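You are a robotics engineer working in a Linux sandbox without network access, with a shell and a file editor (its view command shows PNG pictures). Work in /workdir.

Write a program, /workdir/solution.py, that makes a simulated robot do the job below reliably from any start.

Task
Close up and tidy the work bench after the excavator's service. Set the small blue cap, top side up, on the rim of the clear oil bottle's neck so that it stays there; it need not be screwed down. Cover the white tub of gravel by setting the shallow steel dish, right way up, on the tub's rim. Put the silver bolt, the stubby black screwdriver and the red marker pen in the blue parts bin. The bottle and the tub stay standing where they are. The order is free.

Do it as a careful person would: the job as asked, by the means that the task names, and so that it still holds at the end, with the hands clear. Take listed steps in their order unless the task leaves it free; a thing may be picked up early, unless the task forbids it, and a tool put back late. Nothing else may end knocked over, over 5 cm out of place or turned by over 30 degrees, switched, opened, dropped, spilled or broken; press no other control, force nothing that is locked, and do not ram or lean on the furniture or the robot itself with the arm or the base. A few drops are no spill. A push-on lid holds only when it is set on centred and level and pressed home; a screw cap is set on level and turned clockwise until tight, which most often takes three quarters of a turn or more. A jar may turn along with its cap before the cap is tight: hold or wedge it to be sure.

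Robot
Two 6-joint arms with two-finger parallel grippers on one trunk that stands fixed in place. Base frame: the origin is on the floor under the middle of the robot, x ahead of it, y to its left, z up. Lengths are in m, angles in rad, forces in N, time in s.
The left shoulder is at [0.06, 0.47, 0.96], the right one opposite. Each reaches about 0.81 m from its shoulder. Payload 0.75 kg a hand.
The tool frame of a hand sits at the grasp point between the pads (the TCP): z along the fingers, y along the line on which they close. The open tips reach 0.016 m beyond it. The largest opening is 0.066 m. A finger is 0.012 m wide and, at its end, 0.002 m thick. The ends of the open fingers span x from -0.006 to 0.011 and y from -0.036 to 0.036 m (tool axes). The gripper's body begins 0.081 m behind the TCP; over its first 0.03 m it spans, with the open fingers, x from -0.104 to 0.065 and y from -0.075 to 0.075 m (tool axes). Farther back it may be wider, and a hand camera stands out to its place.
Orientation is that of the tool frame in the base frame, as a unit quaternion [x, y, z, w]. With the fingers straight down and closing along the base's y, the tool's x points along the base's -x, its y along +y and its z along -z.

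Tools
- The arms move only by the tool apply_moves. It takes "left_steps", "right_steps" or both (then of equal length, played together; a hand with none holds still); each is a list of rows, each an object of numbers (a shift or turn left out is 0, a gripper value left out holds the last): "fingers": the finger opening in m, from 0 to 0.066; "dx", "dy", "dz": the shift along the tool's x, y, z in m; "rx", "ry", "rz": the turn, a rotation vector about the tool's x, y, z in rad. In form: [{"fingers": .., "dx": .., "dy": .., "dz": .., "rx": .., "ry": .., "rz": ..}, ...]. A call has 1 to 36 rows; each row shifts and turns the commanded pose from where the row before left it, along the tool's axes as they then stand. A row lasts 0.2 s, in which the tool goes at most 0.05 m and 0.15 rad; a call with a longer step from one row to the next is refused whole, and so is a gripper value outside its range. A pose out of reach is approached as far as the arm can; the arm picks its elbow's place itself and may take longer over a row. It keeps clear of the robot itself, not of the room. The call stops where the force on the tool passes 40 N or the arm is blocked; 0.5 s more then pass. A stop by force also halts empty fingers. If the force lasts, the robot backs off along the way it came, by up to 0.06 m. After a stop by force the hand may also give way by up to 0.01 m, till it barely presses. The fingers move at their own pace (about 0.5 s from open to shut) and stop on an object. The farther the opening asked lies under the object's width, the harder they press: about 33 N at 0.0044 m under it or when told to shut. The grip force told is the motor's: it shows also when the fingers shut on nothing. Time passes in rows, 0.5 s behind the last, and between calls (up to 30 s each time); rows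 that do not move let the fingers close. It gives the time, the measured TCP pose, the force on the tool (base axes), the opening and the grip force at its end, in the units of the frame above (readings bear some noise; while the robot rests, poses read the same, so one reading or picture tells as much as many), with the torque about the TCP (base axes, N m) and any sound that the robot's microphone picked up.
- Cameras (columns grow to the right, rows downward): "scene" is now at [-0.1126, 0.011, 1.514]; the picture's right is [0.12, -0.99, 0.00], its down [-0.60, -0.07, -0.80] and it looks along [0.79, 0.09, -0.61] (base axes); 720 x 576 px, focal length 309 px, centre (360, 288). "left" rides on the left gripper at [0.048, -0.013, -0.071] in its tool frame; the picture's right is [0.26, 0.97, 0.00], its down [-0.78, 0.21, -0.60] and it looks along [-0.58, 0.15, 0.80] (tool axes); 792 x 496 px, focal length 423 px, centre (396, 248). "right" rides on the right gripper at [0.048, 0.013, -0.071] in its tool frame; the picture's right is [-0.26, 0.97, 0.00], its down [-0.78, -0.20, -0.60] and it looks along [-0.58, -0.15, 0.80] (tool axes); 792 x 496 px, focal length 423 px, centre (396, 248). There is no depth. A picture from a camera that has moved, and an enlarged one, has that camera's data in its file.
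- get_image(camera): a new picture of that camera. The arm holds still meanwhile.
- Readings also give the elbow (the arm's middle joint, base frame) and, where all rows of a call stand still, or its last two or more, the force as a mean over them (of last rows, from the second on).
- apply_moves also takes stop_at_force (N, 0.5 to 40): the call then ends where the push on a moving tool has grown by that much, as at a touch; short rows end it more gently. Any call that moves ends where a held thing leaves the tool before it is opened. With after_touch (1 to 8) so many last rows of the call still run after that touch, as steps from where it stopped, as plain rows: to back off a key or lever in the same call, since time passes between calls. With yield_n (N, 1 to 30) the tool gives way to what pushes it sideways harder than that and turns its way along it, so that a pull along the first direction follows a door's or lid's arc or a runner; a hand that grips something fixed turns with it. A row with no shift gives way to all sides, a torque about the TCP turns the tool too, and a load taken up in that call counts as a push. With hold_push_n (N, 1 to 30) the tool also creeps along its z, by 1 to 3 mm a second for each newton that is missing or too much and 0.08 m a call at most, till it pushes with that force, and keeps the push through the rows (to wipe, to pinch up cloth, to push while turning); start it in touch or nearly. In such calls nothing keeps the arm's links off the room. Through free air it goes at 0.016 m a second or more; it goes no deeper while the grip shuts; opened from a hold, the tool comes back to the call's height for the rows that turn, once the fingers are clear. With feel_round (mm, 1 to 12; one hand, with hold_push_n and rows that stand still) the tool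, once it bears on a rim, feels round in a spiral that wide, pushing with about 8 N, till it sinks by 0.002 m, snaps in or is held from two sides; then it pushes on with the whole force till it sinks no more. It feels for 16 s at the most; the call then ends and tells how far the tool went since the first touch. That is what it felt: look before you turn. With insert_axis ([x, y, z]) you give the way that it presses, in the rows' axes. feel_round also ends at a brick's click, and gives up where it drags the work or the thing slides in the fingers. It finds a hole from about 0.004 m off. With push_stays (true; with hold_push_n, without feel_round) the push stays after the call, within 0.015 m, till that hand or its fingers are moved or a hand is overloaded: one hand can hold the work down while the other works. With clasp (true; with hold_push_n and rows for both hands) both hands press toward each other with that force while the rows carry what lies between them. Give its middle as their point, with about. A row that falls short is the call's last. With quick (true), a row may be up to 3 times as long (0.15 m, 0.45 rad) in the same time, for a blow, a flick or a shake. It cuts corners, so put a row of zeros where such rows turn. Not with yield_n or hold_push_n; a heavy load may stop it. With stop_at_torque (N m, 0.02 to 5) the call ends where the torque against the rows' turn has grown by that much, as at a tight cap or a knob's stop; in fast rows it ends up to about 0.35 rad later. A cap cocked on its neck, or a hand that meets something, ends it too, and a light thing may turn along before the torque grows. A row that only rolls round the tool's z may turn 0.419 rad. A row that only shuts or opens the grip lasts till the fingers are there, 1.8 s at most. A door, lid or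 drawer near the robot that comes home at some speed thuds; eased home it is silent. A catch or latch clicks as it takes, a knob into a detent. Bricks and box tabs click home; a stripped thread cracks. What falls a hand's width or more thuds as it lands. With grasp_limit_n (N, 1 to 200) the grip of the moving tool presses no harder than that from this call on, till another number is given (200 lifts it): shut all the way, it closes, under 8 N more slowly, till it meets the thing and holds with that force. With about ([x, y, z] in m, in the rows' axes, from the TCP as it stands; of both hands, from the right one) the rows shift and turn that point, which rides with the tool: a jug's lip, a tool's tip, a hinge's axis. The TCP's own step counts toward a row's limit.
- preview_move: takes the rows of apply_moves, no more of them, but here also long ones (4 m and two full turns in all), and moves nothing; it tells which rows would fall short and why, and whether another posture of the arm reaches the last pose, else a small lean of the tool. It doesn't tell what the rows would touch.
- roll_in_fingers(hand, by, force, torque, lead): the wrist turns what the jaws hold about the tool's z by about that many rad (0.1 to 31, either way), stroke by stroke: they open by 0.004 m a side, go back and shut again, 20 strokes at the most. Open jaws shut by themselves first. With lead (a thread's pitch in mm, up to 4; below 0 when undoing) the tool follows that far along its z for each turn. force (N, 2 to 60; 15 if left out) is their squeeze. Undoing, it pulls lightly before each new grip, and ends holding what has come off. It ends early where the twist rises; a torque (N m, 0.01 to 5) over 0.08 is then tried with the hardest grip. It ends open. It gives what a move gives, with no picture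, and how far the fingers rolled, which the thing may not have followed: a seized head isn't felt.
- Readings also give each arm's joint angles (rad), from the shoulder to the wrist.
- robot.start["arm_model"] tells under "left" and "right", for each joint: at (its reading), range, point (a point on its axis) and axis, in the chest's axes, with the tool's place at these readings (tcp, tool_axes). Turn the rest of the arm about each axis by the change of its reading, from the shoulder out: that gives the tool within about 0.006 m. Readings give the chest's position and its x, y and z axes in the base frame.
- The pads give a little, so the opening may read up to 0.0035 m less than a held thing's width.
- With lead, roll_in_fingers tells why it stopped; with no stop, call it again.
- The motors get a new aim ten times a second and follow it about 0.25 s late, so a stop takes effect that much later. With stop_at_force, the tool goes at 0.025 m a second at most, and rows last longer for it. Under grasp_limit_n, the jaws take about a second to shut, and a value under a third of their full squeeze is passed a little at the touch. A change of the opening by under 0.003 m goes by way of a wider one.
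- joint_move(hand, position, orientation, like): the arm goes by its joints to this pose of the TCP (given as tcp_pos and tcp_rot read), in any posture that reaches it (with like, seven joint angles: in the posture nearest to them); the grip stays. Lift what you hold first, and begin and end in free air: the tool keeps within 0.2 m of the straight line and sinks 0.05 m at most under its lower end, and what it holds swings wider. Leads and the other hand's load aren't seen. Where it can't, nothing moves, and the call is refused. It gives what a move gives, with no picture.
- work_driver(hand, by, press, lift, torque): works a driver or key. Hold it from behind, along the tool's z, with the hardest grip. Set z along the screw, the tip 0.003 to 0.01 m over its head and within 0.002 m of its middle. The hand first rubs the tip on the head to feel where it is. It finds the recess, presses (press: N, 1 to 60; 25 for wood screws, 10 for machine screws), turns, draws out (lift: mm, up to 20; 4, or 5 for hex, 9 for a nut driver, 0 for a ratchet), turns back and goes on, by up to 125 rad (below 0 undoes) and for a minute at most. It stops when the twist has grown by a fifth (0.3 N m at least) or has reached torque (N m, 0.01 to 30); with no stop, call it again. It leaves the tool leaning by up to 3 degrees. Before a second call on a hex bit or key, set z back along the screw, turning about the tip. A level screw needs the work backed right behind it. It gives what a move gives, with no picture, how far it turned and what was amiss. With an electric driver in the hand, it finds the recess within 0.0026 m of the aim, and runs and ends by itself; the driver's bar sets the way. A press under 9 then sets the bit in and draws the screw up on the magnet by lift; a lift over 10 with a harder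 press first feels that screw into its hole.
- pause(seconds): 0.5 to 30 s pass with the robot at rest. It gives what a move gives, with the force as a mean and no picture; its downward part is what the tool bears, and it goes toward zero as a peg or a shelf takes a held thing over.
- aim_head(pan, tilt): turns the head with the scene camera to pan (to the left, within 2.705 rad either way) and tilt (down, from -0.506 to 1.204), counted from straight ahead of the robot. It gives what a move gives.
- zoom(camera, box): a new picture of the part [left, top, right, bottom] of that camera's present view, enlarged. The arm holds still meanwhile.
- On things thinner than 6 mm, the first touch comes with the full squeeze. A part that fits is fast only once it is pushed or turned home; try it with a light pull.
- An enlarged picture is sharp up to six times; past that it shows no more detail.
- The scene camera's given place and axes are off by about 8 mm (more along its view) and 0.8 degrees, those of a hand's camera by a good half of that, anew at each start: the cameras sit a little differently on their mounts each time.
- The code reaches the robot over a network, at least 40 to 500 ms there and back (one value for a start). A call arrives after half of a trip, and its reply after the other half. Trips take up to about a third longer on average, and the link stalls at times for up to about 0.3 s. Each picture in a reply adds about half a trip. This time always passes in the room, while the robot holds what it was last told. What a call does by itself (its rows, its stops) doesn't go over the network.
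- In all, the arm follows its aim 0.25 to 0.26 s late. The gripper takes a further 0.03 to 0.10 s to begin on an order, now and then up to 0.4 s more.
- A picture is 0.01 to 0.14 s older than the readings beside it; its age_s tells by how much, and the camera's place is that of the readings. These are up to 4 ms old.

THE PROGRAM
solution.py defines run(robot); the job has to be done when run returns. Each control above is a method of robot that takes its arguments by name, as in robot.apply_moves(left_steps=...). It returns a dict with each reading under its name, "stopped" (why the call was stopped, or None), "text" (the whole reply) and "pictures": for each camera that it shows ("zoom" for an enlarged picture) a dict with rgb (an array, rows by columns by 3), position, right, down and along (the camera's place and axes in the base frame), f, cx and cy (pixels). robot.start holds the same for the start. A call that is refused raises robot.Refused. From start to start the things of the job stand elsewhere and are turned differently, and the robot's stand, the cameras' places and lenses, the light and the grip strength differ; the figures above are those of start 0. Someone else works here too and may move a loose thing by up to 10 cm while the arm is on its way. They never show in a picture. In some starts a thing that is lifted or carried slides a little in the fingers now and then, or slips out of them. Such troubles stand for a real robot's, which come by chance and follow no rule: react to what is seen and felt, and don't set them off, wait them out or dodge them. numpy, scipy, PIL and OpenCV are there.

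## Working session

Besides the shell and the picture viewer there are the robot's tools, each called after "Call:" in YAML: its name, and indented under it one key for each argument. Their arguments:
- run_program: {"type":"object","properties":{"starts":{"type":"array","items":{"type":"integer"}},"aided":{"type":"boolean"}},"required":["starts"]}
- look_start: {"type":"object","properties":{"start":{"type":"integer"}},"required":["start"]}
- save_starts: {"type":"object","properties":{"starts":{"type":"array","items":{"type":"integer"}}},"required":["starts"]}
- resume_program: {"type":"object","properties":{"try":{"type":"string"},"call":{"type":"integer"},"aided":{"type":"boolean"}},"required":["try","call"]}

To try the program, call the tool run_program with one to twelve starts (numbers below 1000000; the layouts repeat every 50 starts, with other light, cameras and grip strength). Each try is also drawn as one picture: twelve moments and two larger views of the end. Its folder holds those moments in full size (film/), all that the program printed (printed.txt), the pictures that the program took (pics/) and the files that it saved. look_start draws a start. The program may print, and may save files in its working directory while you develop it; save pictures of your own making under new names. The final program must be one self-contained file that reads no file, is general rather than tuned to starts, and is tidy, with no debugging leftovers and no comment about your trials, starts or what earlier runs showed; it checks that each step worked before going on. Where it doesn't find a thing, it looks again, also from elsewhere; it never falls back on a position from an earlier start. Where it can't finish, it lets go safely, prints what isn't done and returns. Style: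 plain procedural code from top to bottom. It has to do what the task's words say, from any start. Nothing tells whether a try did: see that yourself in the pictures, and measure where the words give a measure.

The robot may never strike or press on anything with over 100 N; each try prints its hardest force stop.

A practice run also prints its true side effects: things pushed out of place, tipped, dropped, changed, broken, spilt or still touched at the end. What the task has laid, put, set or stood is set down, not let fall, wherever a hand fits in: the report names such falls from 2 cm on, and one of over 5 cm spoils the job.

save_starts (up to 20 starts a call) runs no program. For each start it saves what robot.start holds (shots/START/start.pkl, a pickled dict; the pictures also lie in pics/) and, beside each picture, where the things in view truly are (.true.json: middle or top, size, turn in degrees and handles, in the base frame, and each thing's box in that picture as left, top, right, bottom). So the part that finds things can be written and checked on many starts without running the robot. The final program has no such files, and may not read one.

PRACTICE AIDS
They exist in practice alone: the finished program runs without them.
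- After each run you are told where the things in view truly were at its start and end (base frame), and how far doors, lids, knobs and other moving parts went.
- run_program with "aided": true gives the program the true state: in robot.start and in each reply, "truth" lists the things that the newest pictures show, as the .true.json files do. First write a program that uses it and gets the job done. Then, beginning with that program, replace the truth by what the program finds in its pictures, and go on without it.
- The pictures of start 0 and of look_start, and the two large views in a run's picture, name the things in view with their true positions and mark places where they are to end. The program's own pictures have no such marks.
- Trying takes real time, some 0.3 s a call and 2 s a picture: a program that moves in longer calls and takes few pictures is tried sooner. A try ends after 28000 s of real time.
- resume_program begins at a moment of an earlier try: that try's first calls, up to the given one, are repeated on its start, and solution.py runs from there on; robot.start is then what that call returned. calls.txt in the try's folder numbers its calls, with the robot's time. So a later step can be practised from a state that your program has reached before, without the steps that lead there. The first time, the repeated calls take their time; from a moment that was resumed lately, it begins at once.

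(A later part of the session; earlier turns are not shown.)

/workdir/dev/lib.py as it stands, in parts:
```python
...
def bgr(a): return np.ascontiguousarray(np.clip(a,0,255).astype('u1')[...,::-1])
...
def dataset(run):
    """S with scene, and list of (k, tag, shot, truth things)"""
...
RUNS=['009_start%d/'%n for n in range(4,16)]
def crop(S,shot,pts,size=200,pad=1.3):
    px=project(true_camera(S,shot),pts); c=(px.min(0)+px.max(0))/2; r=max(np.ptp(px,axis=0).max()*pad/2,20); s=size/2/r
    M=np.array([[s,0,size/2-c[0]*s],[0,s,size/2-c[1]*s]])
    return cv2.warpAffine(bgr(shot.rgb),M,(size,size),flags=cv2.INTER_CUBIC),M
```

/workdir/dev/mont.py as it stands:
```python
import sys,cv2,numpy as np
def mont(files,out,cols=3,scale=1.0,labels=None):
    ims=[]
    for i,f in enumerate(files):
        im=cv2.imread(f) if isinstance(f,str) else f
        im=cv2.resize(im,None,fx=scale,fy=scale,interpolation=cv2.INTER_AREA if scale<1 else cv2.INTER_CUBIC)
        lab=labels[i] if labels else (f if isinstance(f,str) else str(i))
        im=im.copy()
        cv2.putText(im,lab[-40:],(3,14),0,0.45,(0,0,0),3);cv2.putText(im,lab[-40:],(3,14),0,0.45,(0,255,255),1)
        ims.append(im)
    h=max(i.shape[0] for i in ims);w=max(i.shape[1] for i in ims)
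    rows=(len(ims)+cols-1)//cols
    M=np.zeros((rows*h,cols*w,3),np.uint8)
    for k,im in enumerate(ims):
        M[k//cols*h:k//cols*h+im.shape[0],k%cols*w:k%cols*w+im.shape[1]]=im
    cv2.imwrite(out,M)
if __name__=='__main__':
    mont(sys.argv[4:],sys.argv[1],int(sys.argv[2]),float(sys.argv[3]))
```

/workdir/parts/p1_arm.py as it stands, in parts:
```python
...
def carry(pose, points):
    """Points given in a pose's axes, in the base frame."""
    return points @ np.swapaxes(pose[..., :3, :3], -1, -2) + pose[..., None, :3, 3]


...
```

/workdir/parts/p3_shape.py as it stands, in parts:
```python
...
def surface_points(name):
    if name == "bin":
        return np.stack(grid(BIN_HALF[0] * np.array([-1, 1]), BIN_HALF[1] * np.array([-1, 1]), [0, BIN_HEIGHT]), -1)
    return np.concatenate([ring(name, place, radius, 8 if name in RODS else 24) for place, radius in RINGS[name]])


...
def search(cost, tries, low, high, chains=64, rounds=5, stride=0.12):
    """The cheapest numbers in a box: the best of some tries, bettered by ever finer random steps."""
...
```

```bash
cd /workdir; cat parts/p5_plan.py
```

```text
# ---------------------------------------------------------------- planning

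def block(xs, ys, zs):
    return np.stack(grid(*(np.linspace(*span) for span in (xs, ys, zs))), -1)


# Points on the undersides of gripper and arm.
GRIPPER = np.concatenate([
    block((-0.018, 0.018, 2), (-0.075, 0.075, 19), (-0.076, -0.076, 1)),
    block((-0.006, 0.006, 2), (-0.075, 0.075, 7), (-0.076, -0.076, 1)),
    block((-0.024, 0.024, 2), (-0.075, 0.075, 7), (-0.098, -0.098, 1)),
    block((-0.047, 0, 6), (-0.024, 0.024, 4), (0, 0, 1)) @ turn(1, 0.436).T + [-0.061, 0, -0.114],
    block((-0.115, -0.045, 3), (-0.024, 0.024, 3), (-0.118, -0.118, 1)),
    block((-0.028, 0.028, 2), (-0.032, 0.032, 2), (-0.11, -0.22, 8))])
CAMERA_BODY = block((-0.012, 0.016, 4), (-0.01, 0.01, 3), (0.002, -0.016, 2))
FOREARM_BODY = block((-0.04, 0.32, 19), (-0.042, 0.042, 3), (-0.04, -0.04, 1))
FINGER_EDGES = np.concatenate([FINGER[:4] + share * (FINGER[4:] - FINGER[:4]) for share in np.linspace(0, 1.2, 7)]
                              + [KNUCKLE[3::5]])
PAD, NO_LOAD = np.array([0.003, 0.0, 0.01]), np.zeros((0, 3))
# How things are gripped: opening, height of the fingertips, turn round the thing, span along it,
# distance from its axis, slope of the gripped wall, and how far the hand may bank on top of that.
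GRIPS = {name: SimpleNamespace(**dict(zip(("opening", "tips", "round", "along", "radius", "slope", "bank"), row)))
         for name, row in {
             "cap": (0.052, 0.0025, np.pi, (0, 0), 0, 0, 0),
             "dish": (0.04, 0.016, np.pi, (0, 0), 0.0675, 0.33, 0),
             "marker": (0.034, 0.001, 0.3, (-0.02, 0.02), 0, 0, 0.36),
             "screwdriver": (0.05, 0.002, 0.3, (-0.028, -0.018), 0, 0, 0.42),
             "bolt": (0.026, 0.0005, 0.45, (-0.008, 0.002), 0, 0, 0.33)}.items()}
# Margins round the things, and what it costs to come within each.
MARGINS, MARGIN_COSTS = np.array([0.004, 0.007, 0.011, 0.017, 0.026]), np.array([30, 5, 1.5, 1, 0.5])
FLOOR_CORNER, FLOOR_CELL, FLOOR_SHAPE = np.array([0.1, -0.85]), 0.002, (450, 850)
BLOCKED, LIFT = 45.0, 0.04


def height_map(things, bench=True):
    """For each cell of the bench and each margin, the height under which a point is within that margin."""
    heights = np.zeros(FLOOR_SHAPE + MARGINS.shape, np.float32) + np.float32(BENCH_Z + MARGINS if bench else 0)
    for name, pose in things.items():
        first = np.clip((pose[:2, 3] - 0.17 - FLOOR_CORNER) / FLOOR_CELL, 0, np.subtract(FLOOR_SHAPE, 170)).astype(int)
        points = FLOOR_CORNER + (first + np.moveaxis(np.mgrid[:170, :170], 0, -1) + 0.5) * FLOOR_CELL
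        window = heights[first[0]:first[0] + 170, first[1]:first[1] + 170]
        for prism in PRISMS[name]:
            near = beside(prism, pose, points)[..., None] < MARGINS
            window[:] = np.maximum(window, near * (pose[2, 3] + prism[5] + MARGINS))
    return heights


def free_space(things, touching=()):
    """Height maps for the arm, and for fingers and load, which may come near what is named in touching."""
    rest = {name: pose for name, pose in things.items() if name not in touching}
    return SimpleNamespace(arm=height_map(things), fingers=height_map(rest, "bench" not in touching))


def headroom(heights, points):
    """How far sets of points stay above a height map, for each margin."""
    rows, columns = (np.clip((points[..., k] - np.float32(FLOOR_CORNER[k])) / FLOOR_CELL, 0, FLOOR_SHAPE[k] - 1).astype(np.int32)
                     for k in (0, 1))
    under = heights.reshape(-1, len(MARGINS)).take(np.moveaxis(rows * FLOOR_SHAPE[1] + columns, -1, 0), 0)
    return (np.moveaxis(points[..., 2], -1, 0)[..., None] - under).min(0)


def crowding(space, hand, ways, gap, load=NO_LOAD):
    """Cost of how near an arm comes to things in ways (rows of postures), with a load's points in its tool's axes."""
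    _, fore, _, tool = (pose.astype(np.float32) for pose in link_frames(hand, np.nan_to_num(ways)))
    fingers = np.concatenate([finger_points(FINGER_EDGES, side, gap) for side in (-1, 1)])
    body = np.r_[GRIPPER, CAMERA_BODY + MOUNT[hand][:3, 3]]
    parts = [(space.arm, fore, FOREARM_BODY), (space.arm, tool, body), (space.fingers, tool, fingers)]
    if load.size:
        parts.append((space.fingers, tool, load[..., None, :, :]))
    room = np.min([headroom(heights, carry(pose, np.float32(points))) for heights, pose, points in parts], 0).min(-2)
    return np.clip(-room / 0.004, 0, 1) @ MARGIN_COSTS + 1000 * excess(-room[..., 0]) + 0 * ways.sum((-2, -1))


def awkwardness(hand, q):
    """Cost of postures: near a joint's limit, with the wrist far rolled or the hand far tilted."""
    room = np.minimum(q - JOINT_LOW, JOINT_HIGH - q)
    return ((2 * excess(1 - room / 0.3) ** 2).sum(-1) + 0.3 * q[..., 3] ** 2 + 0.03 * q[..., 5] ** 2
            + 2.4 * (1 + tool_at(hand, q)[..., 2, 2]))


def grip_box(name):
    grip = GRIPS[name]
    return [-1, -1, -0.85, -1, grip.along[0]], [1, 1, 0.85, 1, grip.along[1]]


def grip_poses(name, numbers):
    """Tool poses in a thing's axes before and after the fingers shut, and what they cost.

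    The numbers are the turn round the thing, side, pitch, bank and place along it."""
    grip, (angle, side, pitch, bank, along) = GRIPS[name], numbers.T
    angle = grip.round * (np.sign(angle) * excess(3 * np.abs(angle) - 2) if name in RODS else angle)
    bank = grip.bank * np.sign(bank) * excess(2 * np.abs(bank) - 1)
    axes = turn(0, bank - grip.slope) @ turn(2, np.where(side > 0, np.pi, 0)) @ turn(1, np.pi + pitch)
    tips = np.concatenate([finger_points(FINGER[:2], s, 0 if grip.slope else grip.opening) for s in (-1, 1)])
    pad = np.stack(np.broadcast_arrays(0, grip.radius, grip.tips - ((tips - PAD) @ axes[:, 2].T).min(0)), -1)
    square, skew = frame(pad - axes @ PAD, axes), angle * (name in RODS)
    return (standing(along, 0, angle, 0) @ square, standing(along, 0, angle - skew, 0) @ square,
            12 * np.abs(skew) + 4 * np.abs(bank) + 15 * bank ** 2)


def grip_way(hand, tool):
    """Postures at a grip, just before it and lifted from it."""
    offsets = np.array([[0, 0, 0], [0.008, 0, -0.045], [0, 0, 0]]) @ np.swapaxes(tool[..., :3, :3], -1, -2)
    offsets[..., 2] = np.maximum(offsets[..., 2], [0, LIFT, LIFT])
    return joints_for(hand, shifted(tool[..., None, :, :], offsets))


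def grip_cost(space, hand, name, tool):
    ways = grip_way(hand, tool)
    return awkwardness(hand, ways).mean(1) + crowding(space, hand, ways[:, :2], GRIPS[name].opening)


def goal_box(goal):
    """Range of x, y, turn, roll, tilt and gap over the seat, where a thing is set down."""
    if goal == "bin":
        return [-0.1, -0.06, -np.pi, -0.6, -0.8, 0.002], [0.1, 0.06, np.pi, 0.6, 0.8, 0.04]
    if goal == "bench":
        return [0.3, -0.55, -np.pi, 0, 0, 0], [0.66, 0.4, np.pi, 0, 0, 0]
    return [0, 0, -np.pi, 0, 0, 0], [0, 0, np.pi, 0, 0, 0]


def seat_height(goal):
    return BENCH_Z + (0 if goal == "bench" else BIN_FLOOR if goal == "bin" else RINGS[goal][-1][0])


def goal_poses(S, name, goal, numbers):
    x, y, yaw, roll, tilt, gap = numbers.T
    axes = turn(1, tilt) @ turn(0, roll)
    poses = standing(x, y, yaw) @ frame([0, 0, 0], axes)
    if goal != "bench":
        poses = S.things[goal] @ poses
    poses[:, 2, 3] = seat_height(goal) + gap - (surface_points(name) @ axes[:, 2].T).min(0)
    return poses


def goal_way(hand, tool):
    """Postures at a goal and straight above it."""
    return joints_for(hand, shifted(tool[..., None, :, :], np.array([[0], [LIFT]]) * UP))


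def fall_height(name, goal, poses):
    """How far a thing's middle sinks when it is let go."""
    middle = np.array([[np.mean(GRIPS[name].along), 0, AXIS_HEIGHT.get(name, 0)]])
    return carry(poses, middle)[..., 0, 2] - middle[0, 2] - seat_height(goal)


def others(S, *names):
    return {other: pose for other, pose in S.things.items() if other not in names}


def goal_space(S, name, goal):
    return free_space(others(S, name), ("bench",) if goal == "bin" else ("bench", goal))


def goal_cost(S, space, hand, name, goal, holds, numbers):
    poses, opening = goal_poses(S, name, goal, numbers), GRIPS[name].opening
    tool, cost = poses @ holds, 0.5 * numbers[:, 3] ** 2 + numbers[:, 4] ** 2
    if goal == "bin":
        fall = fall_height(name, goal, poses)
        tips = carry(tool, np.concatenate([finger_points(FINGER[:2], side, opening) for side in (-1, 1)]))
        cost += (fall / 0.014) ** 2 + 400 * excess(fall - 0.015) + 3000 * excess(fall - 0.042)
        cost += 3000 * excess(seat_height(goal) + 0.002 - tips[..., 2].min(-1))
    if goal == "bench":
        room = bare_room(S, poses[:, :3, 3]) - length(surface_points(name)[:, :2]).max()
        cost += 100 * excess(0.04 - room) + 3000 * excess(0.005 - room)
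    ways, load = goal_way(hand, tool), carry(np.linalg.inv(holds), surface_points(name))
    return cost + awkwardness(hand, ways).mean(1) + crowding(space, hand, ways[:, :1], opening, load)


def plan_transfer(S, hand, name, goal, pick=True, then=None, like=None):
    """The best grip and place for taking a thing to a goal, from where another transfer may go on.

    The numbers searched are five for the grip, six for the place and the turn of the next grip."""
    here, there = free_space(S.things, ("bench", name)), goal_space(S, name, goal)

    def gripping(numbers):
        tools = [(here, hand, S.things[name] @ grip_poses(name, numbers[:, :5])[0])] if pick else []
        if then:
            lying = goal_poses(S, name, goal, numbers[:, 5:11]) @ standing(0, 0, numbers[:, 11], 0)
            tools.append((there, then.hand, lying @ then.grip))
        return tools

    def placing(numbers):
        _, holds, costs = grip_poses(name, numbers[:, :5])
        return costs + goal_cost(S, there, hand, name, goal, holds, numbers[:, 5:11])

    def cost(numbers):
        return placing(numbers) + sum(grip_cost(space, arm, name, tool) for space, arm, tool in gripping(numbers))

    free_turn = np.pi if then and name not in RODS else 0
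    low, high = (a + b + [c] for a, b, c in zip(grip_box(name), goal_box(goal), (-free_turn, free_turn)))
    tries = random_tries(low, high, 100000 if then else 40000)
    tools = goal_poses(S, name, goal, tries[:, 5:11]) @ grip_poses(name, tries[:, :5])[1]
    tries = tries[np.isfinite(goal_way(hand, tools).sum((1, 2)))]
    if len(tries):
        reached = sum(grip_way(arm, tool).sum((1, 2)) for _, arm, tool in gripping(tries)) + tries[:, 0]
        tries = tries[np.isfinite(reached)][:12000 if goal in ("bin", "bench") else 2000]
    if len(tries) > 2000:
        tries = tries[np.argsort(placing(tries))[:2000]]
    if like:
        tries = np.r_[tries, [like.numbers]]
    numbers, total = search(cost, tries, low, high, 64 if goal == "bin" else 16)
    grips, holds, _ = grip_poses(name, numbers[None, :5])
    return SimpleNamespace(name=name, hand=hand, goal=goal, cost=total, grip=grips[0], hold=holds[0],
                           numbers=numbers, target=goal_poses(S, name, goal, numbers[None, 5:11])[0])


def choose_transfer(S, name):
    """Straight to the goal if that goes well, or else by way of a free spot on the bench."""
    goal = GOALS[name]
    hands = sorted(HANDS, key=lambda hand: length(S.things[goal][:2, 3] - SHOULDER[hand][:2]))
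    plans = [plan_transfer(S, hands[0], name, goal)]
    if plans[0].cost > (10 if goal == "bin" else 1):
        plans.append(plan_transfer(S, hands[1], name, goal))
    if min(plan.cost for plan in plans) > 12:
        ideal = plan_transfer(S, hands[0], name, goal, pick=False)
        plans.append(plan_transfer(S, hands[0], name, goal, like=ideal))
        detour = ideal.cost + 8 * (1 + S.detours[name])
        for hand in hands:
            if min(plan.cost for plan in plans) > detour:
                plans.append(plan_transfer(S, hand, name, "bench", then=ideal))
                plans[-1].cost += detour
    return min(plans, key=lambda plan: plan.cost)


def plan_placing(S, plan):
    """The best place at the goal for a thing as it now sits in the fingers."""
    space = goal_space(S, plan.name, plan.goal)
    low, high = goal_box(plan.goal)
    if plan.goal == "bench":
        low, high = plan.numbers[5:11] - [0.03, 0.03, 0.2, 0, 0, 0], plan.numbers[5:11] + [0.03, 0.03, 0.2, 0, 0, 0]
    tries = random_tries(low, high, 6000 if plan.goal == "bin" else 300)
    numbers, cost = search(lambda numbers: goal_cost(S, space, plan.hand, plan.name, plan.goal, plan.hold, numbers),
                           np.r_[tries, [plan.numbers[5:11]]], low, high, 32 if plan.goal == "bin" else 4)
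    plan.numbers[5:11], plan.target = numbers, goal_poses(S, plan.name, plan.goal, numbers[None])[0]
    return cost


def plan_way(S, hand, goal, load=NO_LOAD, name=None):
    """Two postures by way of which an arm gets to a goal: one over its start, one over its end."""
    space, gap = free_space(others(S, name)), finger_gap(S, hand)

    def passage(a, b, count):
        ways = a[..., None, :] + np.linspace(0, 1, count)[:, None] * (b - a)[..., None, :]
        travel = length(np.diff(tool_at(hand, ways)[..., :3, 3], axis=-2)).sum(-1)
        costs = crowding(space, hand, ways[..., None, :], gap, load)
        return travel * (1 + 10 * costs.mean(-1)) + 0.2 * excess(costs.max(-1) - costs[..., [0, -1]].max(-1))

    def over(q):
        lifted = joints_for(hand, shifted(tool_at(hand, q), np.arange(0, 0.17, 0.04)[:, None] * UP))
        vias = raised(np.r_[[q], lifted[1:]], np.array([0, 0.1, 0.2, 0.35, 0.55])[:, None]).reshape(-1, 6)
        return vias[vias[:, 1] > JOINT_LOW[1]]

    start = true_joints(S, hand)
    first, last = over(start), over(goal)
    costs = (passage(start, first, 12)[:, None] + passage(first[:, None], last, 24) + passage(goal, last, 12))
    i, j = np.unravel_index(costs.argmin(), costs.shape)
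    return first[i], last[j]


def plan_look(S, hand, points, like, distance, name, load=NO_LOAD, held=None):
    """A posture much like another from which the hand's camera has a clear view of a thing's points."""
    space, screens = free_space(others(S, held)), height_map(others(S, name, held), False)
    mount, gap = mount_of(hand, S.calibration), finger_gap(S, hand)

    def cost(q):
        camera = tool_at(hand, q) @ mount
        local = carry(np.linalg.inv(camera), points)
        slopes = local[..., :2] / np.maximum(local[..., 2:], 0.01)
        outside = excess(np.abs(slopes - [0, -0.2]) - [0.6, 0.27]).sum(-1).mean(-1)
        rays = points[::3, None] + np.linspace(0.05, 0.8, 12)[:, None] * (camera[:, None, None, :3, 3] - points[::3, None])
        hidden = (headroom(screens, rays)[..., 0] < 0).mean(-1)
        return (60 * outside + 10 * hidden + (np.log(length(local.mean(1)) / distance) / 0.15) ** 2
                + 3 * crowding(space, hand, q[:, None], gap, load) + awkwardness(hand, q)
                + ((q - like) ** 2) @ [4, 2, 2, 2, 2, 2])

    low, high = np.maximum(like - 0.9, JOINT_LOW + 0.03), np.minimum(like + 0.9, JOINT_HIGH - 0.03)
    return search(cost, random_tries(low, high, 3000), low, high, 16)[0]
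```

```bash
cd /workdir; cat dev/e5.py dev/dbg.py dev/lib.py dev/build.sh dev/e7.py
```

```text
TN={'lid':'cap','bottle of hydraulic oil':'bottle','steel parts dish':'dish','tub of model gravel':'tub','marker pen':'marker','parts bin':'bin','stubby screwdriver':'screwdriver','bolt':'bolt'}
def truth(S,name):
    return S.robot.truth[[k for k,v in TN.items() if v==name][0]]
def use_truth(S,skip=()):
    for k,n in TN.items():
        t=S.robot.truth.get(k)
        if t and n not in skip:
            T=standing(*t['centre'][:2],np.radians(t['yaw']-(90 if n=='bin' else 0)),t['foot_top_z'][0])
            if n in S.things and length(T[:2,3]-S.things[n][:2,3])>0.005: print('   MOVED',n,S.things[n][:3,3],T[:3,3],'call',S.robot.n)
            S.things[n]=T
def bare_room(S,p):
    d=np.minimum(p[:,0]-S.edge,0.72-p[:,0])
    for n,T in S.things.items():
        if n==S.busy: continue
        for pr in (PRISMS[n] if n!='bin' else [(0,0,*BIN_HALF,0,0)]): d=np.minimum(d,beside(pr,T,p[:,:2]))
    return d
def travel(S,hand,goal,load=NO_LOAD,name=None):
    first,last=plan_way(S,hand,goal,load,name)
    for q,pace in ((first,0.5),(last,1.0),(goal,0.5)):
        if miss(S,hand,q)>0.006 and follow(S,hand,[q],pace): raise Trouble('stopped')
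def snap(S,hand,tag,tie=True):
    shot=hand_shot(S,hand); S.robot.log[-1][1]['tag']=tag
    if tie:
        t=tie_to_map(S,shot,15)
        if t: S.ties.append(t); refit_calibration(S)
        print('   snap',S.robot.n,tag,t and len(t.pixels))
    return shot
def park(S,h):
    travel(S,h,joints_for(h,frame([0.3,SHOULDER[h][1],1.19],pointing(0,0,0))))
def calibrate(S):
    for h in HANDS: follow(S,h,[joints_for(h,frame([0.3,SHOULDER[h][1],1.19],pointing(0,0,0)))])
    S.reply=S.robot.aim_head(pan=0.0,tilt=0.77)
    S.scene=scene_shot(S); draw_map(S); use_truth(S)
    S.edge=np.clip(min(T[0,3] for T in S.things.values())-0.04,0.26,0.41)
    shots=[]
    for h in HANDS:
        sg=1 if h=='left' else -1; mine=[]
        for p,lean,roll in (([0.33,0.42,1.17],0,0),([0.5,0.40,1.17],0.3,1.5),([0.5,0.1,1.17],0.6,-1.0),([0.42,0.2,1.17],0.2,2.6),([0.42,0.25,1.17],0.2,-1.4)):
            p=np.array(p)*[1,sg,1]
            follow(S,h,[joints_for(h,frame(p,pointing(bearing(h,p),lean,roll*sg)))])
            shot=hand_shot(S,h); mine.append(shot)
            tie=tie_to_map(S,shot,60)
            if tie: S.ties.append(tie); refit_calibration(S)
        S.fingertips.append(fingertip_pixels(S,mine)); shots+=mine
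        park(S,h)
    draw_map(S); S.ties=[t for t in (tie_to_map(S,s,6) for s in shots) if t]; refit_calibration(S)
    print('ties',len(S.ties)); draw_map(S)
def pick(S,plan):
    hand,name=plan.hand,plan.name; grip=GRIPS[name]
    set_fingers(S,hand,grip.opening)
    way=grip_way(hand,S.things[name]@plan.grip)
    travel(S,hand,plan_look(S,hand,carry(S.things[name],surface_points(name)),way[1],0.26 if name=='dish' else 0.2,name))
    before=S.things[name]; snap(S,hand,'wide '+name); use_truth(S)
    if length(before[:2,3]-S.things[name][:2,3])>0.01: raise Trouble('moved')
    travel(S,hand,way[1]); snap(S,hand,'near '+name); use_truth(S)
    if length(before[:2,3]-S.things[name][:2,3])>0.01: raise Trouble('moved')
    way=grip_way(hand,S.things[name]@plan.grip); tool=tool_at(hand,way[0])
    print('   aim',hover(S,hand,way[0],0.01,PAD)); snap(S,hand,'hover '+name,False)
    print('   low',lower(S,hand,tool[2,3]), (true_tool(S,hand)-tool)[:3,3]); snap(S,hand,'at '+name,False); print(truth(S,name))
    gap=set_fingers(S,hand,0); print('   gap',gap,S.reply[hand+'_gripper_force']); snap(S,hand,'shut '+name,False); print(truth(S,name))
    follow(S,hand,[way[2]],0.4); snap(S,hand,'lifted '+name,False); print(truth(S,name),finger_gap(S,hand))
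    if truth(S,name)['centre'][2]<0.9+0.02+AXIS_HEIGHT.get(name,0.008): raise Trouble('missed')
def tour(S,plan,count):
    hand,name=plan.hand,plan.name; load=carry(np.linalg.inv(plan.hold),surface_points(name))
    rng=np.random.default_rng(1); space=free_space(others(S,name)); done=0
    while done<count:
        p=rng.uniform([0.3,-0.6,0.95],[0.68,0.1,1.2])
        q=joints_for(hand,frame(p,pointing(bearing(hand,p)+rng.normal()*0.6,rng.uniform(-0.1,0.8),0)@turn(2,rng.uniform(-3,3))))
        if np.isnan(q).any() or crowding(space,hand,q[None],0.034,load)>0: continue
        travel(S,hand,q,load,name); hand_shot(S,hand); S.robot.log[-1][1]['tag']='tour'; done+=1
def held_error(S,plan):
    t=truth(S,plan.name); mid=[[0,0,AXIS_HEIGHT.get(plan.name) or RINGS[plan.name][-1][0]/2]]
    return np.array(t['centre'])-carry(true_tool(S,plan.hand)@np.linalg.inv(plan.hold),np.array(mid))[0]
def place(S,plan):
    hand,name,goal=plan.hand,plan.name,plan.goal; load=carry(np.linalg.inv(plan.hold),surface_points(name))
    way=goal_way(hand,plan.target@plan.hold)
    if goal!='bench':
        pts=surface_points(goal); pts=pts[pts[:,2]>pts[:,2].max()-0.03]
        travel(S,hand,plan_look(S,hand,carry(S.things[goal],pts),way[1],0.3 if goal=='bin' else 0.22,goal,load,name),load,name)
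        snap(S,hand,'wide '+goal); use_truth(S,[name])
    print('   placing',plan_placing(S,plan),plan.numbers[5:11])
    way=goal_way(hand,plan.target@plan.hold)
    travel(S,hand,way[1],load,name); snap(S,hand,'over '+goal,False)
    err=held_error(S,plan); print('   held error',err,truth(S,name))
    tool=shifted(plan.target@plan.hold,-err*(1 if name not in RODS else 0)+(OFFSET.get(name,np.zeros(3))))
    q=joints_for(hand,tool); point=np.linalg.inv(plan.hold)[:3,3]
    print('   aim',hover(S,hand,q,0.012,point)); snap(S,hand,'hover '+goal,False); print(truth(S,name),truth(S,goal) if goal!='bench' else '')
    for dz in ((0,) if goal=='bin' else (0.003,-0.003,-0.009,-0.015)):
        left=lower(S,hand,tool[2,3]+dz); snap(S,hand,'down '+goal,False); print('   low',dz,left,S.reply[hand+'_ft_force'],truth(S,name))
        if left>0.005: break
    set_fingers(S,hand,GRIPS[name].opening); snap(S,hand,'open '+goal,False); print(truth(S,name))
    back=grip_way(hand,true_tool(S,hand))
    follow(S,hand,[back[2] if goal=='bin' or np.isnan(back[1]).any() else back[1]],0.3); snap(S,hand,'left '+goal,False); print(truth(S,name))
OFFSET={}
ORDER=['cap','marker','screwdriver','bolt','dish']; TOUR=36
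def run(robot):
    robot=Logged(robot)
    S=SimpleNamespace(robot=robot,reply=robot.start,calibration=np.zeros(42),lag={h:np.zeros(6) for h in HANDS},ties=[],fingertips=[],things={},detours=dict.fromkeys(GOALS,0))
    try:
        calibrate(S)
        for name in ORDER:
            S.busy=name
            for attempt in range(3):
                plan=choose_transfer(S,name); print('PLAN',name,plan.hand,plan.goal,plan.cost,plan.numbers)
                if not plan.cost<BLOCKED: break
                try:
                    pick(S,plan)
                    if name=='cap' and TOUR: tour(S,plan,TOUR)
                    place(S,plan); use_truth(S)
                    if plan.goal=='bin': del S.things[name]; TN.pop([k for k,v in TN.items() if v==name][0])
                    park(S,plan.hand)
                    if plan.goal!='bench': break
                    S.detours[name]+=1
                except Trouble as e:
                    print('TROUBLE',e,S.reply['text'][:300]); set_fingers(S,plan.hand,GRIPS[name].opening); use_truth(S); park(S,plan.hand); scene_shot(S); use_truth(S)
        scene_shot(S)
    finally:
        pickle.dump(S.calibration,open('cal.pkl','wb')); robot.save()
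import pickle, time
class Logged:
    def __init__(s,robot):
        s._r=robot; s.start=robot.start; s.Refused=robot.Refused; s.log=[('start',{},robot.start)]; s.truth={}; s.n=0; s.pic=2
        for t in robot.start.get('truth') or []: s.truth[t['name']]=t
    def __getattr__(s,name):
        def f(**kw):
            r=getattr(s._r,name)(**kw); s.n+=1
            for t in r.get('truth') or []: s.truth[t['name']]=dict(t,call=s.n)
            s.log.append((name,kw,r))
            if r.get('stopped') or 'out of reach' in r['text']: print('   !! call',s.n,r.get('stopped'),[l for l in r['text'].split('\n') if 'reach' in l])
            return r
        return f
    def save(s):
        out=[]
        for name,kw,r in s.log:
            e={k:v for k,v in r.items() if k!='pictures'}
            e['pictures']={c:dict(p,rgb=cv2.imencode('.png',p['rgb'])[1]) for c,p in r.get('pictures',{}).items()}
            out.append((name,kw,e))
        pickle.dump(out,open('log.pkl','wb'))
np.set_printoptions(suppress=True,linewidth=200,precision=4)
import sys,pickle,glob,json,os,re
sys.path.insert(0,'/workdir/dev')
from mont import mont
src=''.join(open(f).read() for f in sorted(glob.glob('/workdir/parts/p*.py')))
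exec(compile(src,'parts','exec'),globals())
np.set_printoptions(suppress=True,linewidth=200,precision=4)
def load(run):
    L=pickle.load(open(glob.glob(f'/workdir/runs/{run}'+('' if run.endswith('/') else '*/')+'log.pkl')[0],'rb'))
    out=[];last=None
    for name,kw,e in L:
        if 'left_tcp_pos' in e: last=e
        out.append((name,kw,e,last))
    return out
def rgb(p): return p['rgb'] if p['rgb'].ndim==3 else cv2.imdecode(p['rgb'],1)
class Replay:
    def __init__(s,entries): s.e=list(entries)
    def _next(s,**kw):
        e=s.e.pop(0)[2]
        return dict(e,pictures={c:dict(p,rgb=rgb(p)) for c,p in e['pictures'].items()})
    zoom=get_image=_next
def shot_at(S,L,k):
    S.robot=Replay([L[k]]); S.reply=L[k][3]
    return hand_shot(S,L[k][1]['camera'])
def scene_at(S,L,k):
    S.robot=Replay(L[k:k+8]); return scene_shot(S)
def bgr(a): return np.ascontiguousarray(np.clip(a,0,255).astype('u1')[...,::-1])
TN={'lid':'cap','bottle of hydraulic oil':'bottle','steel parts dish':'dish','tub of model gravel':'tub','marker pen':'marker','parts bin':'bin','stubby screwdriver':'screwdriver','bolt':'bolt'}
def truth_things(ts):
    return {TN[t['name']]:standing(*t['centre'][:2],np.radians(t['yaw']-(90 if t['name']=='parts bin' else 0)),t['foot_top_z'][0]) for t in ts if t['name'] in TN}
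def layout(n):
    ts=[]
    for f in glob.glob(f'/workdir/shots/{n}/pics/*.true.json'): ts+=json.load(open(f))['things']
    return truth_things(ts)
def plot_layout(things,extra=None,sc=600):
    im=np.full((int(.65*sc),int(1.3*sc),3),255,'u1')
    px=lambda p:np.int32(np.c_[(0.68-p[:,1])*sc,(0.88-p[:,0])*sc])
    for h in HANDS:
        for r in (0.5,0.587,0.7): cv2.polylines(im,[px(heading(np.linspace(-1.6,1.6,60))*r+SHOULDER[h])],False,(220,220,220))
    for n,T in things.items():
        X,Y=np.meshgrid(np.arange(im.shape[1]),np.arange(im.shape[0]))
        P=np.stack([0.88-Y/sc,0.68-X/sc,0*X+T[2,3]+0.001],-1)
        im[np.min([beside(pr,T,P[...,:2]) for pr in PRISMS[n]],0)<=0.0005]=dict(bin=(200,0,0),marker=(0,0,255),screwdriver=(0,0,0),bolt=(0,150,0),cap=(255,100,0),dish=(150,150,150),tub=(200,220,200),bottle=(0,160,255))[n]
        if n=='bin': cv2.polylines(im,[px(carry(T,np.array([[.113,-.07,0],[.113,.07,0]])))],False,(255,200,100),5)
    return im
def dataset(run):
    """S with scene, and list of (k, tag, shot, truth things)"""
    d=glob.glob(f'/workdir/runs/{run}'+('' if run.endswith('/') else '*/')+'log.pkl')[0][:-8]; L=load(run)
    S=SimpleNamespace(calibration=pickle.load(open(d+('/cal2.pkl' if run=='007' else '/cal.pkl'),'rb')),ties=[],fingertips=[],things={})
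    k0=[i for i,e in enumerate(L) if e[0]=='zoom'][0]
    S.scene=scene_at(S,L,k0); out=[]; T={}
    for k,e in enumerate(L):
        T.update(truth_things(e[2].get('truth') or []))
        if k==k0+7: out.append((k,'scene',S.scene,dict(T)))
        if e[0]=='get_image': out.append((k,e[1].get('tag') or 'cal',shot_at(S,L,k),dict(T)))
    return S,out
RUNS=['009_start%d/'%n for n in range(4,16)]
def crop(S,shot,pts,size=200,pad=1.3):
    px=project(true_camera(S,shot),pts); c=(px.min(0)+px.max(0))/2; r=max(np.ptp(px,axis=0).max()*pad/2,20); s=size/2/r
    M=np.array([[s,0,size/2-c[0]*s],[0,s,size/2-c[1]*s]])
    return cv2.warpAffine(bgr(shot.rgb),M,(size,size),flags=cv2.INTER_CUBIC),M
#!/bin/bash
# usage: build.sh [dev files appended]
cd /workdir; cat parts/p*.py "$@" > solution.py; python3 -m py_compile solution.py && wc -l solution.py
TN={'lid':'cap','bottle of hydraulic oil':'bottle','steel parts dish':'dish','tub of model gravel':'tub','marker pen':'marker','parts bin':'bin','stubby screwdriver':'screwdriver','bolt':'bolt'}
def truth(S,name):
    return S.robot.truth[[k for k,v in TN.items() if v==name][0]]
def use_truth(S,skip=()):
    for k,n in TN.items():
        t=S.robot.truth.get(k)
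        if t and n not in skip:
            T=standing(*t['centre'][:2],np.radians(t['yaw']-(90 if n=='bin' else 0)),t['foot_top_z'][0])
            if n in S.things and length(T[:2,3]-S.things[n][:2,3])>0.005: print('   MOVED',n,S.things[n][:3,3],T[:3,3],'call',S.robot.n)
            S.things[n]=T
def bare_room(S,p):
    d=np.minimum(p[:,0]-S.edge,0.72-p[:,0])
    for n,T in S.things.items():
        if n==S.busy: continue
        for pr in (PRISMS[n] if n!='bin' else [(0,0,*BIN_HALF,0,0)]): d=np.minimum(d,beside(pr,T,p[:,:2]))
    return d
def travel(S,hand,goal,load=NO_LOAD,name=None):
    first,last=plan_way(S,hand,goal,load,name)
    for q,pace in ((first,0.5),(last,1.0),(goal,0.5)):
        if miss(S,hand,q)>0.006 and follow(S,hand,[q],pace): raise Trouble('stopped')
def snap(S,hand,tag,tie=True):
    shot=hand_shot(S,hand); S.robot.log[-1][1]['tag']=tag
    if tie:
        t=tie_to_map(S,shot,15)
        if t: S.ties.append(t); refit_calibration(S)
        print('   snap',S.robot.n,tag,t and len(t.pixels))
    return shot
def park(S,h):
    travel(S,h,joints_for(h,frame([0.3,SHOULDER[h][1],1.19],pointing(0,0,0))))
def calibrate(S):
    for h in HANDS: follow(S,h,[joints_for(h,frame([0.3,SHOULDER[h][1],1.19],pointing(0,0,0)))])
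    S.reply=S.robot.aim_head(pan=0.0,tilt=0.77)
    S.scene=scene_shot(S); draw_map(S); use_truth(S)
    S.edge=np.clip(min(T[0,3] for T in S.things.values())-0.04,0.26,0.41)
    shots=[]
    for h in HANDS:
        sg=1 if h=='left' else -1; mine=[]
        for p,lean,roll in (([0.33,0.42,1.17],0,0),([0.5,0.40,1.17],0.3,1.5),([0.5,0.1,1.17],0.6,-1.0),([0.42,0.2,1.17],0.2,2.6),([0.42,0.25,1.17],0.2,-1.4)):
            p=np.array(p)*[1,sg,1]
            follow(S,h,[joints_for(h,frame(p,pointing(bearing(h,p),lean,roll*sg)))])
            shot=hand_shot(S,h); mine.append(shot)
            tie=tie_to_map(S,shot,60)
            if tie: S.ties.append(tie); refit_calibration(S)
        S.fingertips.append(fingertip_pixels(S,mine)); shots+=mine
        park(S,h)
    draw_map(S); S.ties=[t for t in (tie_to_map(S,s,6) for s in shots) if t]; refit_calibration(S)
    print('ties',len(S.ties)); draw_map(S)

def run(robot):
    robot=Logged(robot)
    S=SimpleNamespace(robot=robot,reply=robot.start,calibration=np.zeros(42),lag={h:np.zeros(6) for h in HANDS},ties=[],fingertips=[],things={},detours=dict.fromkeys(GOALS,0))
    try:
        calibrate(S)
        for hand,names in (('left',('marker','bin','screwdriver','bolt','dish')),('right',('cap','bottle','tub','dish','bolt'))):
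            for name in names:
                S.busy=name; use_truth(S)
                if name not in S.things: continue
                p=S.things[name][:3,3]
                if length(p[:2]-SHOULDER[hand][:2])>0.72: continue
                if name in GOALS:
                    low,high=grip_box(name); space=free_space(S.things,('bench',name))
                    n,c=search(lambda n:grip_poses(name,n)[2]+grip_cost(space,hand,name,S.things[name]@grip_poses(name,n)[0]),random_tries(low,high,1500),low,high,4)
                    if not c<10: continue
                    like=grip_way(hand,S.things[name]@grip_poses(name,n[None])[0][0])[1]
                    set_fingers(S,hand,GRIPS[name].opening); pts=surface_points(name)
                else:
                    like=solve_joints(hand,frame(p*[1,1,0]+[0,0,1.15],pointing(bearing(hand,p),0.4,0))); set_fingers(S,hand,OPEN)
                    pts=surface_points(name); pts=pts[pts[:,2]>pts[:,2].max()-0.03]
                travel(S,hand,plan_look(S,hand,carry(S.things[name],pts),like,{'bin':0.3,'dish':0.26}.get(name,0.2),name))
                snap(S,hand,'wide '+name); before=S.things[name]; use_truth(S)
                if name in GOALS and length(before[:2,3]-S.things[name][:2,3])<0.005:
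                    travel(S,hand,like); snap(S,hand,'near '+name); use_truth(S)
            set_fingers(S,hand,OPEN); park(S,hand)
    finally:
        pickle.dump(S.calibration,open('cal.pkl','wb')); robot.save()
```

View /workdir/start0/pics/000_scene.png

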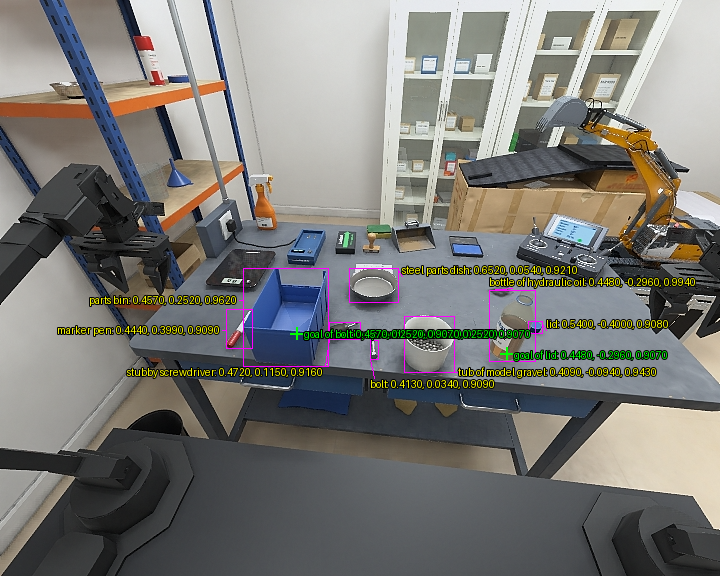

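```bash
cd /workdir; cat dev/tags.py dev/mont.py; ls shots | head -60; ls shots/0 shots/0/pics; cat shots/0/pics/*scene*.true.json | head -c 3000; cat start0/pics/000_scene.json
```

```text
exec(open('/workdir/dev/lib.py').read())
L=load(sys.argv[1]); pat=sys.argv[2]; sc=float(sys.argv[3]) if len(sys.argv)>3 else 0.8
ks=[k for k,e in enumerate(L) if e[0]=='get_image' and re.search(pat,e[1].get('tag',''))]
mont([bgr(rgb(list(L[k][2]['pictures'].values())[0])) for k in ks],'/workdir/view/m.png',int(sys.argv[4]) if len(sys.argv)>4 else 3,sc,[f"{k} {L[k][1].get('tag')}" for k in ks])
import sys,cv2,numpy as np
def mont(files,out,cols=3,scale=1.0,labels=None):
    ims=[]
    for i,f in enumerate(files):
        im=cv2.imread(f) if isinstance(f,str) else f
        im=cv2.resize(im,None,fx=scale,fy=scale,interpolation=cv2.INTER_AREA if scale<1 else cv2.INTER_CUBIC)
        lab=labels[i] if labels else (f if isinstance(f,str) else str(i))
        im=im.copy()
        cv2.putText(im,lab[-40:],(3,14),0,0.45,(0,0,0),3);cv2.putText(im,lab[-40:],(3,14),0,0.45,(0,255,255),1)
        ims.append(im)
    h=max(i.shape[0] for i in ims);w=max(i.shape[1] for i in ims)
    rows=(len(ims)+cols-1)//cols
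    M=np.zeros((rows*h,cols*w,3),np.uint8)
    for k,im in enumerate(ims):
        M[k//cols*h:k//cols*h+im.shape[0],k%cols*w:k%cols*w+im.shape[1]]=im
    cv2.imwrite(out,M)
if __name__=='__main__':
    mont(sys.argv[4:],sys.argv[1],int(sys.argv[2]),float(sys.argv[3]))
0
1
10
11
12
13
14
15
16
17
18
19
2
20
21
22
23
24
25
26
27
28
29
3
30
31
32
33
34
35
36
37
38
39
4
5
6
7
8
9
shots/0:
pics
start.pkl

shots/0/pics:
000_left.json
000_left.png
000_left.true.json
000_right.json
000_right.png
000_right.true.json
000_scene.json
000_scene.png
000_scene.true.json
{"time_s": 0.0, "things": [{"name": "lid", "centre": [0.54, -0.4, 0.908], "size": [0.034, 0.034, 0.016], "yaw": -90.0, "tilt": 0, "foot_top_z": [0.9, 0.916], "box": [528, 321, 542, 333]}, {"name": "bottle of hydraulic oil", "centre": [0.448, -0.296, 0.994], "size": [0.068, 0.068, 0.188], "yaw": 173.0, "tilt": 0, "foot_top_z": [0.9, 1.088], "box": [489, 290, 535, 361]}, {"name": "steel parts dish", "centre": [0.652, 0.054, 0.921], "size": [0.15, 0.146, 0.042], "yaw": -89.0, "tilt": 0, "foot_top_z": [0.9, 0.942], "box": [349, 268, 398, 302]}, {"name": "tub of model gravel", "centre": [0.409, -0.094, 0.943], "size": [0.116, 0.113, 0.085], "yaw": -33.0, "tilt": 0, "foot_top_z": [0.9, 0.985], "box": [404, 316, 454, 372]}, {"name": "marker pen", "centre": [0.444, 0.399, 0.909], "size": [0.135, 0.02, 0.018], "yaw": 176.0, "tilt": 0, "foot_top_z": [0.9, 0.918], "box": [226, 309, 252, 348]}, {"name": "parts bin", "centre": [0.457, 0.252, 0.962], "size": [0.15, 0.235, 0.125], "yaw": 91.0, "tilt": 0, "foot_top_z": [0.9, 1.025], "handles": [[0.571, 0.254, 0.965]], "box": [243, 268, 328, 366]}, {"name": "stubby screwdriver", "centre": [0.472, 0.115, 0.916], "size": [0.095, 0.036, 0.033], "yaw": -47.0, "tilt": 0, "foot_top_z": [0.9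, 0.933], "handles": [[0.454, 0.134, 0.916]], "box": [329, 322, 360, 339]}, {"name": "bolt", "centre": [0.413, 0.034, 0.909], "size": [0.058, 0.02, 0.017], "yaw": 6.0, "tilt": 0, "foot_top_z": [0.9, 0.917], "box": [370, 340, 378, 359]}, {"name": "kitchen scale tare button", "centre": [0.634, 0.455, 0.919], "handles": [[0.634, 0.455, 0.921]], "moves": "slides", "axis": [0.0, 0.0, -1.0], "now": -0.0, "shut_open": [0.0, 0.002]}]}{"position": [-0.1126, 0.011, 1.514], "right": [0.1152, -0.9933, 0.0], "down": [-0.6017, -0.0698, -0.7957], "along": [0.7904, 0.0916, -0.6057], "f": 308.7, "cx": 360.0, "cy": 288.0, "age_s": 0.053}
```

```bash
cd /workdir; cat > dev/cache.py <<'E'
exec(open('/workdir/dev/lib.py').read())
# cache datasets (png encoded)
for r in RUNS+['007']:
    S,D=dataset(r)
    print(r,len(D),[t for k,t,s,T in D if t not in('cal','tour')][:40])
E
time python3 dev/cache.py
```

```text
009_start4/ 26 ['scene', 'wide marker', 'near marker', 'wide bin', 'wide screwdriver', 'near screwdriver', 'wide bolt', 'near bolt', 'wide dish', 'near dish', 'wide cap', 'near cap', 'wide bottle', 'wide tub', 'wide bolt', 'near bolt']
009_start5/ 23 ['scene', 'wide marker', 'near marker', 'wide bin', 'wide screwdriver', 'wide bolt', 'near bolt', 'wide cap', 'near cap', 'wide bottle', 'wide tub', 'wide bolt', 'near bolt']
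009_start6/ 26 ['scene', 'wide marker', 'near marker', 'wide bin', 'wide screwdriver', 'near screwdriver', 'wide bolt', 'near bolt', 'wide dish', 'near dish', 'wide cap', 'near cap', 'wide bottle', 'wide tub', 'wide bolt', 'near bolt']
009_start7/ 28 ['scene', 'wide marker', 'near marker', 'wide bin', 'wide screwdriver', 'near screwdriver', 'wide bolt', 'near bolt', 'wide dish', 'near dish', 'wide cap', 'near cap', 'wide bottle', 'wide tub', 'wide dish', 'near dish', 'wide bolt', 'near bolt']
009_start8/ 24 ['scene', 'wide marker', 'near marker', 'wide bin', 'wide screwdriver', 'near screwdriver', 'wide bolt', 'near bolt', 'wide dish', 'near dish', 'wide cap', 'near cap', 'wide bottle', 'wide tub']
009_start9/ 24 ['scene', 'wide marker', 'near marker', 'wide bin', 'wide screwdriver', 'near screwdriver', 'wide cap', 'near cap', 'wide bottle', 'wide tub', 'wide dish', 'near dish', 'wide bolt', 'near bolt']
009_start10/ 28 ['scene', 'wide marker', 'near marker', 'wide bin', 'wide screwdriver', 'near screwdriver', 'wide bolt', 'near bolt', 'wide dish', 'near dish', 'wide cap', 'near cap', 'wide bottle', 'wide tub', 'wide dish', 'near dish', 'wide bolt', 'near bolt']
009_start11/ 24 ['scene', 'wide marker', 'near marker', 'wide bin', 'wide screwdriver', 'near screwdriver', 'wide bolt', 'near bolt', 'wide cap', 'near cap', 'wide bottle', 'wide tub', 'wide bolt', 'near bolt']
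009_start12/ 28 ['scene', 'wide marker', 'near marker', 'wide bin', 'wide screwdriver', 'near screwdriver', 'wide bolt', 'near bolt', 'wide dish', 'near dish', 'wide cap', 'near cap', 'wide bottle', 'wide tub', 'wide dish', 'near dish', 'wide bolt', 'near bolt']
009_start13/ 26 ['scene', 'wide marker', 'near marker', 'wide bin', 'wide screwdriver', 'near screwdriver', 'wide bolt', 'near bolt', 'wide dish', 'near dish', 'wide cap', 'near cap', 'wide bottle', 'wide tub', 'wide bolt', 'near bolt']
009_start14/ 26 ['scene', 'wide marker', 'near marker', 'wide bin', 'wide screwdriver', 'near screwdriver', 'wide bolt', 'near bolt', 'wide dish', 'near dish', 'wide cap', 'near cap', 'wide bottle', 'wide tub', 'wide bolt', 'near bolt']
009_start15/ 26 ['scene', 'wide marker', 'near marker', 'wide bin', 'wide screwdriver', 'near screwdriver', 'wide bolt', 'near bolt', 'wide cap', 'near cap', 'wide bottle', 'wide tub', 'wide dish', 'near dish', 'wide bolt', 'near bolt']
007 112 ['scene', 'wide cap', 'near cap', 'hover cap', 'at cap', 'shut cap', 'lifted cap', 'wide bottle', 'over bottle', 'hover bottle', 'down bottle', 'down bottle', 'down bottle', 'open bottle', 'left bottle', 'wide marker', 'near marker', 'hover marker', 'at marker', 'shut marker', 'lifted marker', 'wide bin', 'over bin', 'hover bin', 'down bin', 'open bin', 'left bin', 'wide screwdriver', 'near screwdriver', 'hover screwdriver', 'at screwdriver', 'shut screwdriver', 'lifted screwdriver', 'wide bin', 'over bin', 'hover bin', 'down bin', 'open bin', 'left bin', 'wide bolt']
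real	0m8.900s
user	0m7.024s
sys	0m2.072s
```

```bash
cd /workdir; cat > dev/v1.py <<'E'
exec(open('/workdir/dev/lib.py').read())
S,D=dataset(sys.argv[1])
im=bgr(S.scene.rgb)[150:900,600:2500]
cv2.imwrite('view/m.png',im)
E
python3 dev/v1.py 009_start5/
```

```text
(no output)
```

View /workdir/view/m.png

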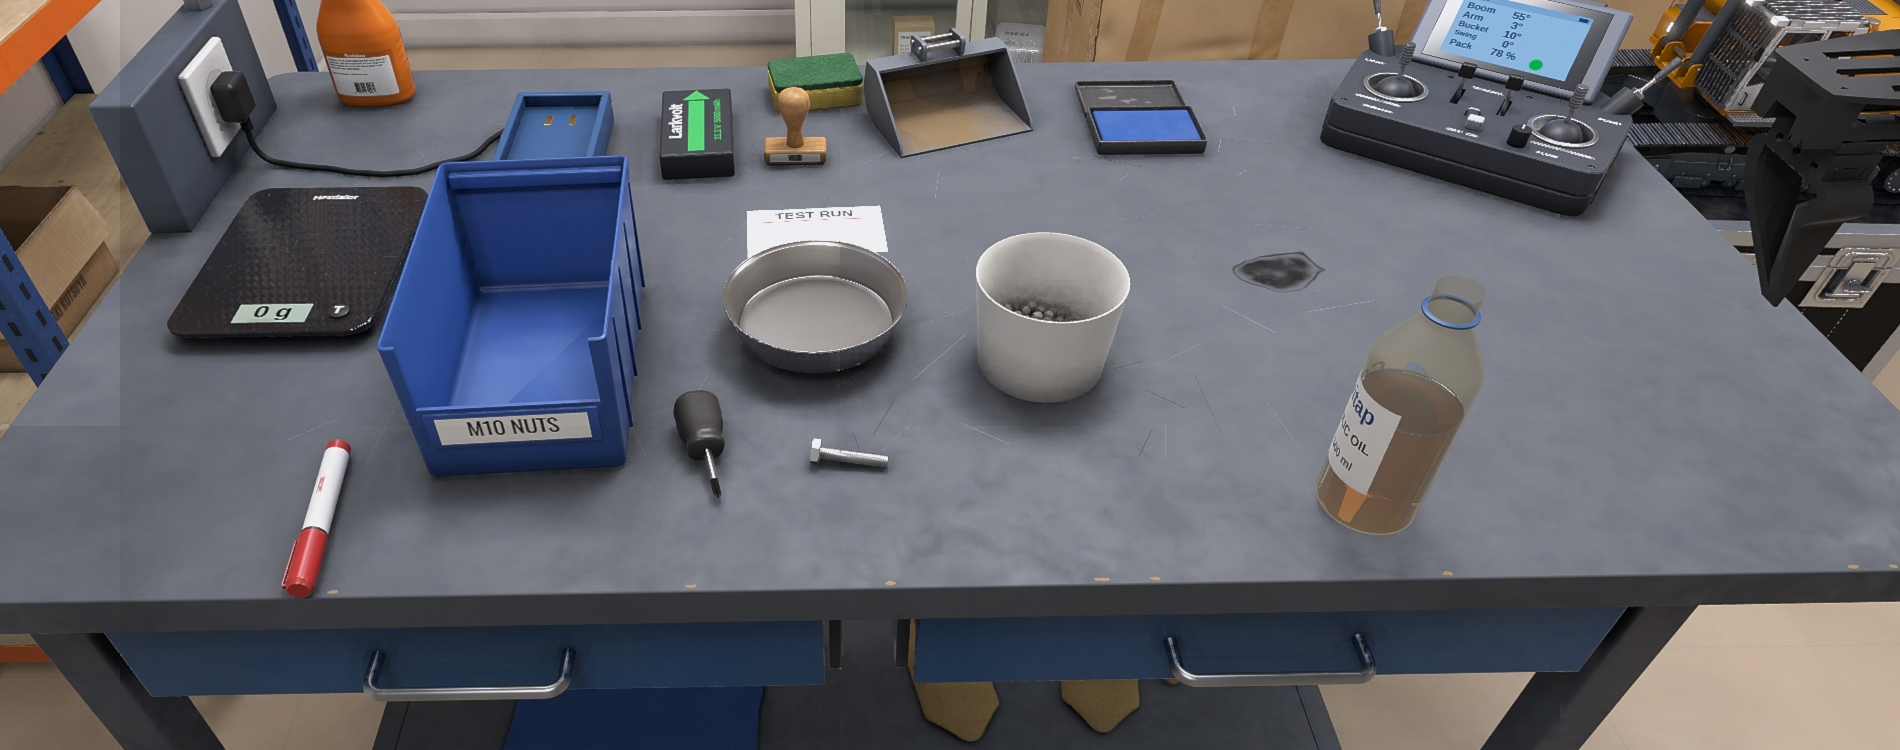

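```bash
cd /workdir; cat > dev/v2.py <<'E'
exec(open('/workdir/dev/lib.py').read())
name=sys.argv[1]; pat=sys.argv[2]; size=int(sys.argv[3]); cols=int(sys.argv[4]); ims=[];lab=[]
for r in RUNS[:int(sys.argv[5]) if len(sys.argv)>5 else 12]:
    S,D=dataset(r)
    for k,tag,shot,T in D:
        if re.search(pat,tag) and name in T:
            pts=surface_points(name)
            if name=='bottle' and tag!='scene': pts=pts[pts[:,2]>0.15]
            ims.append(crop(S,shot,carry(T[name],pts),size,1.5 if name not in('bin','dish','tub') else 1.15)[0]); lab.append(f'{r[9:-1]} {k} {tag}')
mont(ims,'view/m.png',cols,1,lab)
E
python3 dev/v2.py bolt 'near bolt|scene' 300 6 7
```

```text
(no output)
```

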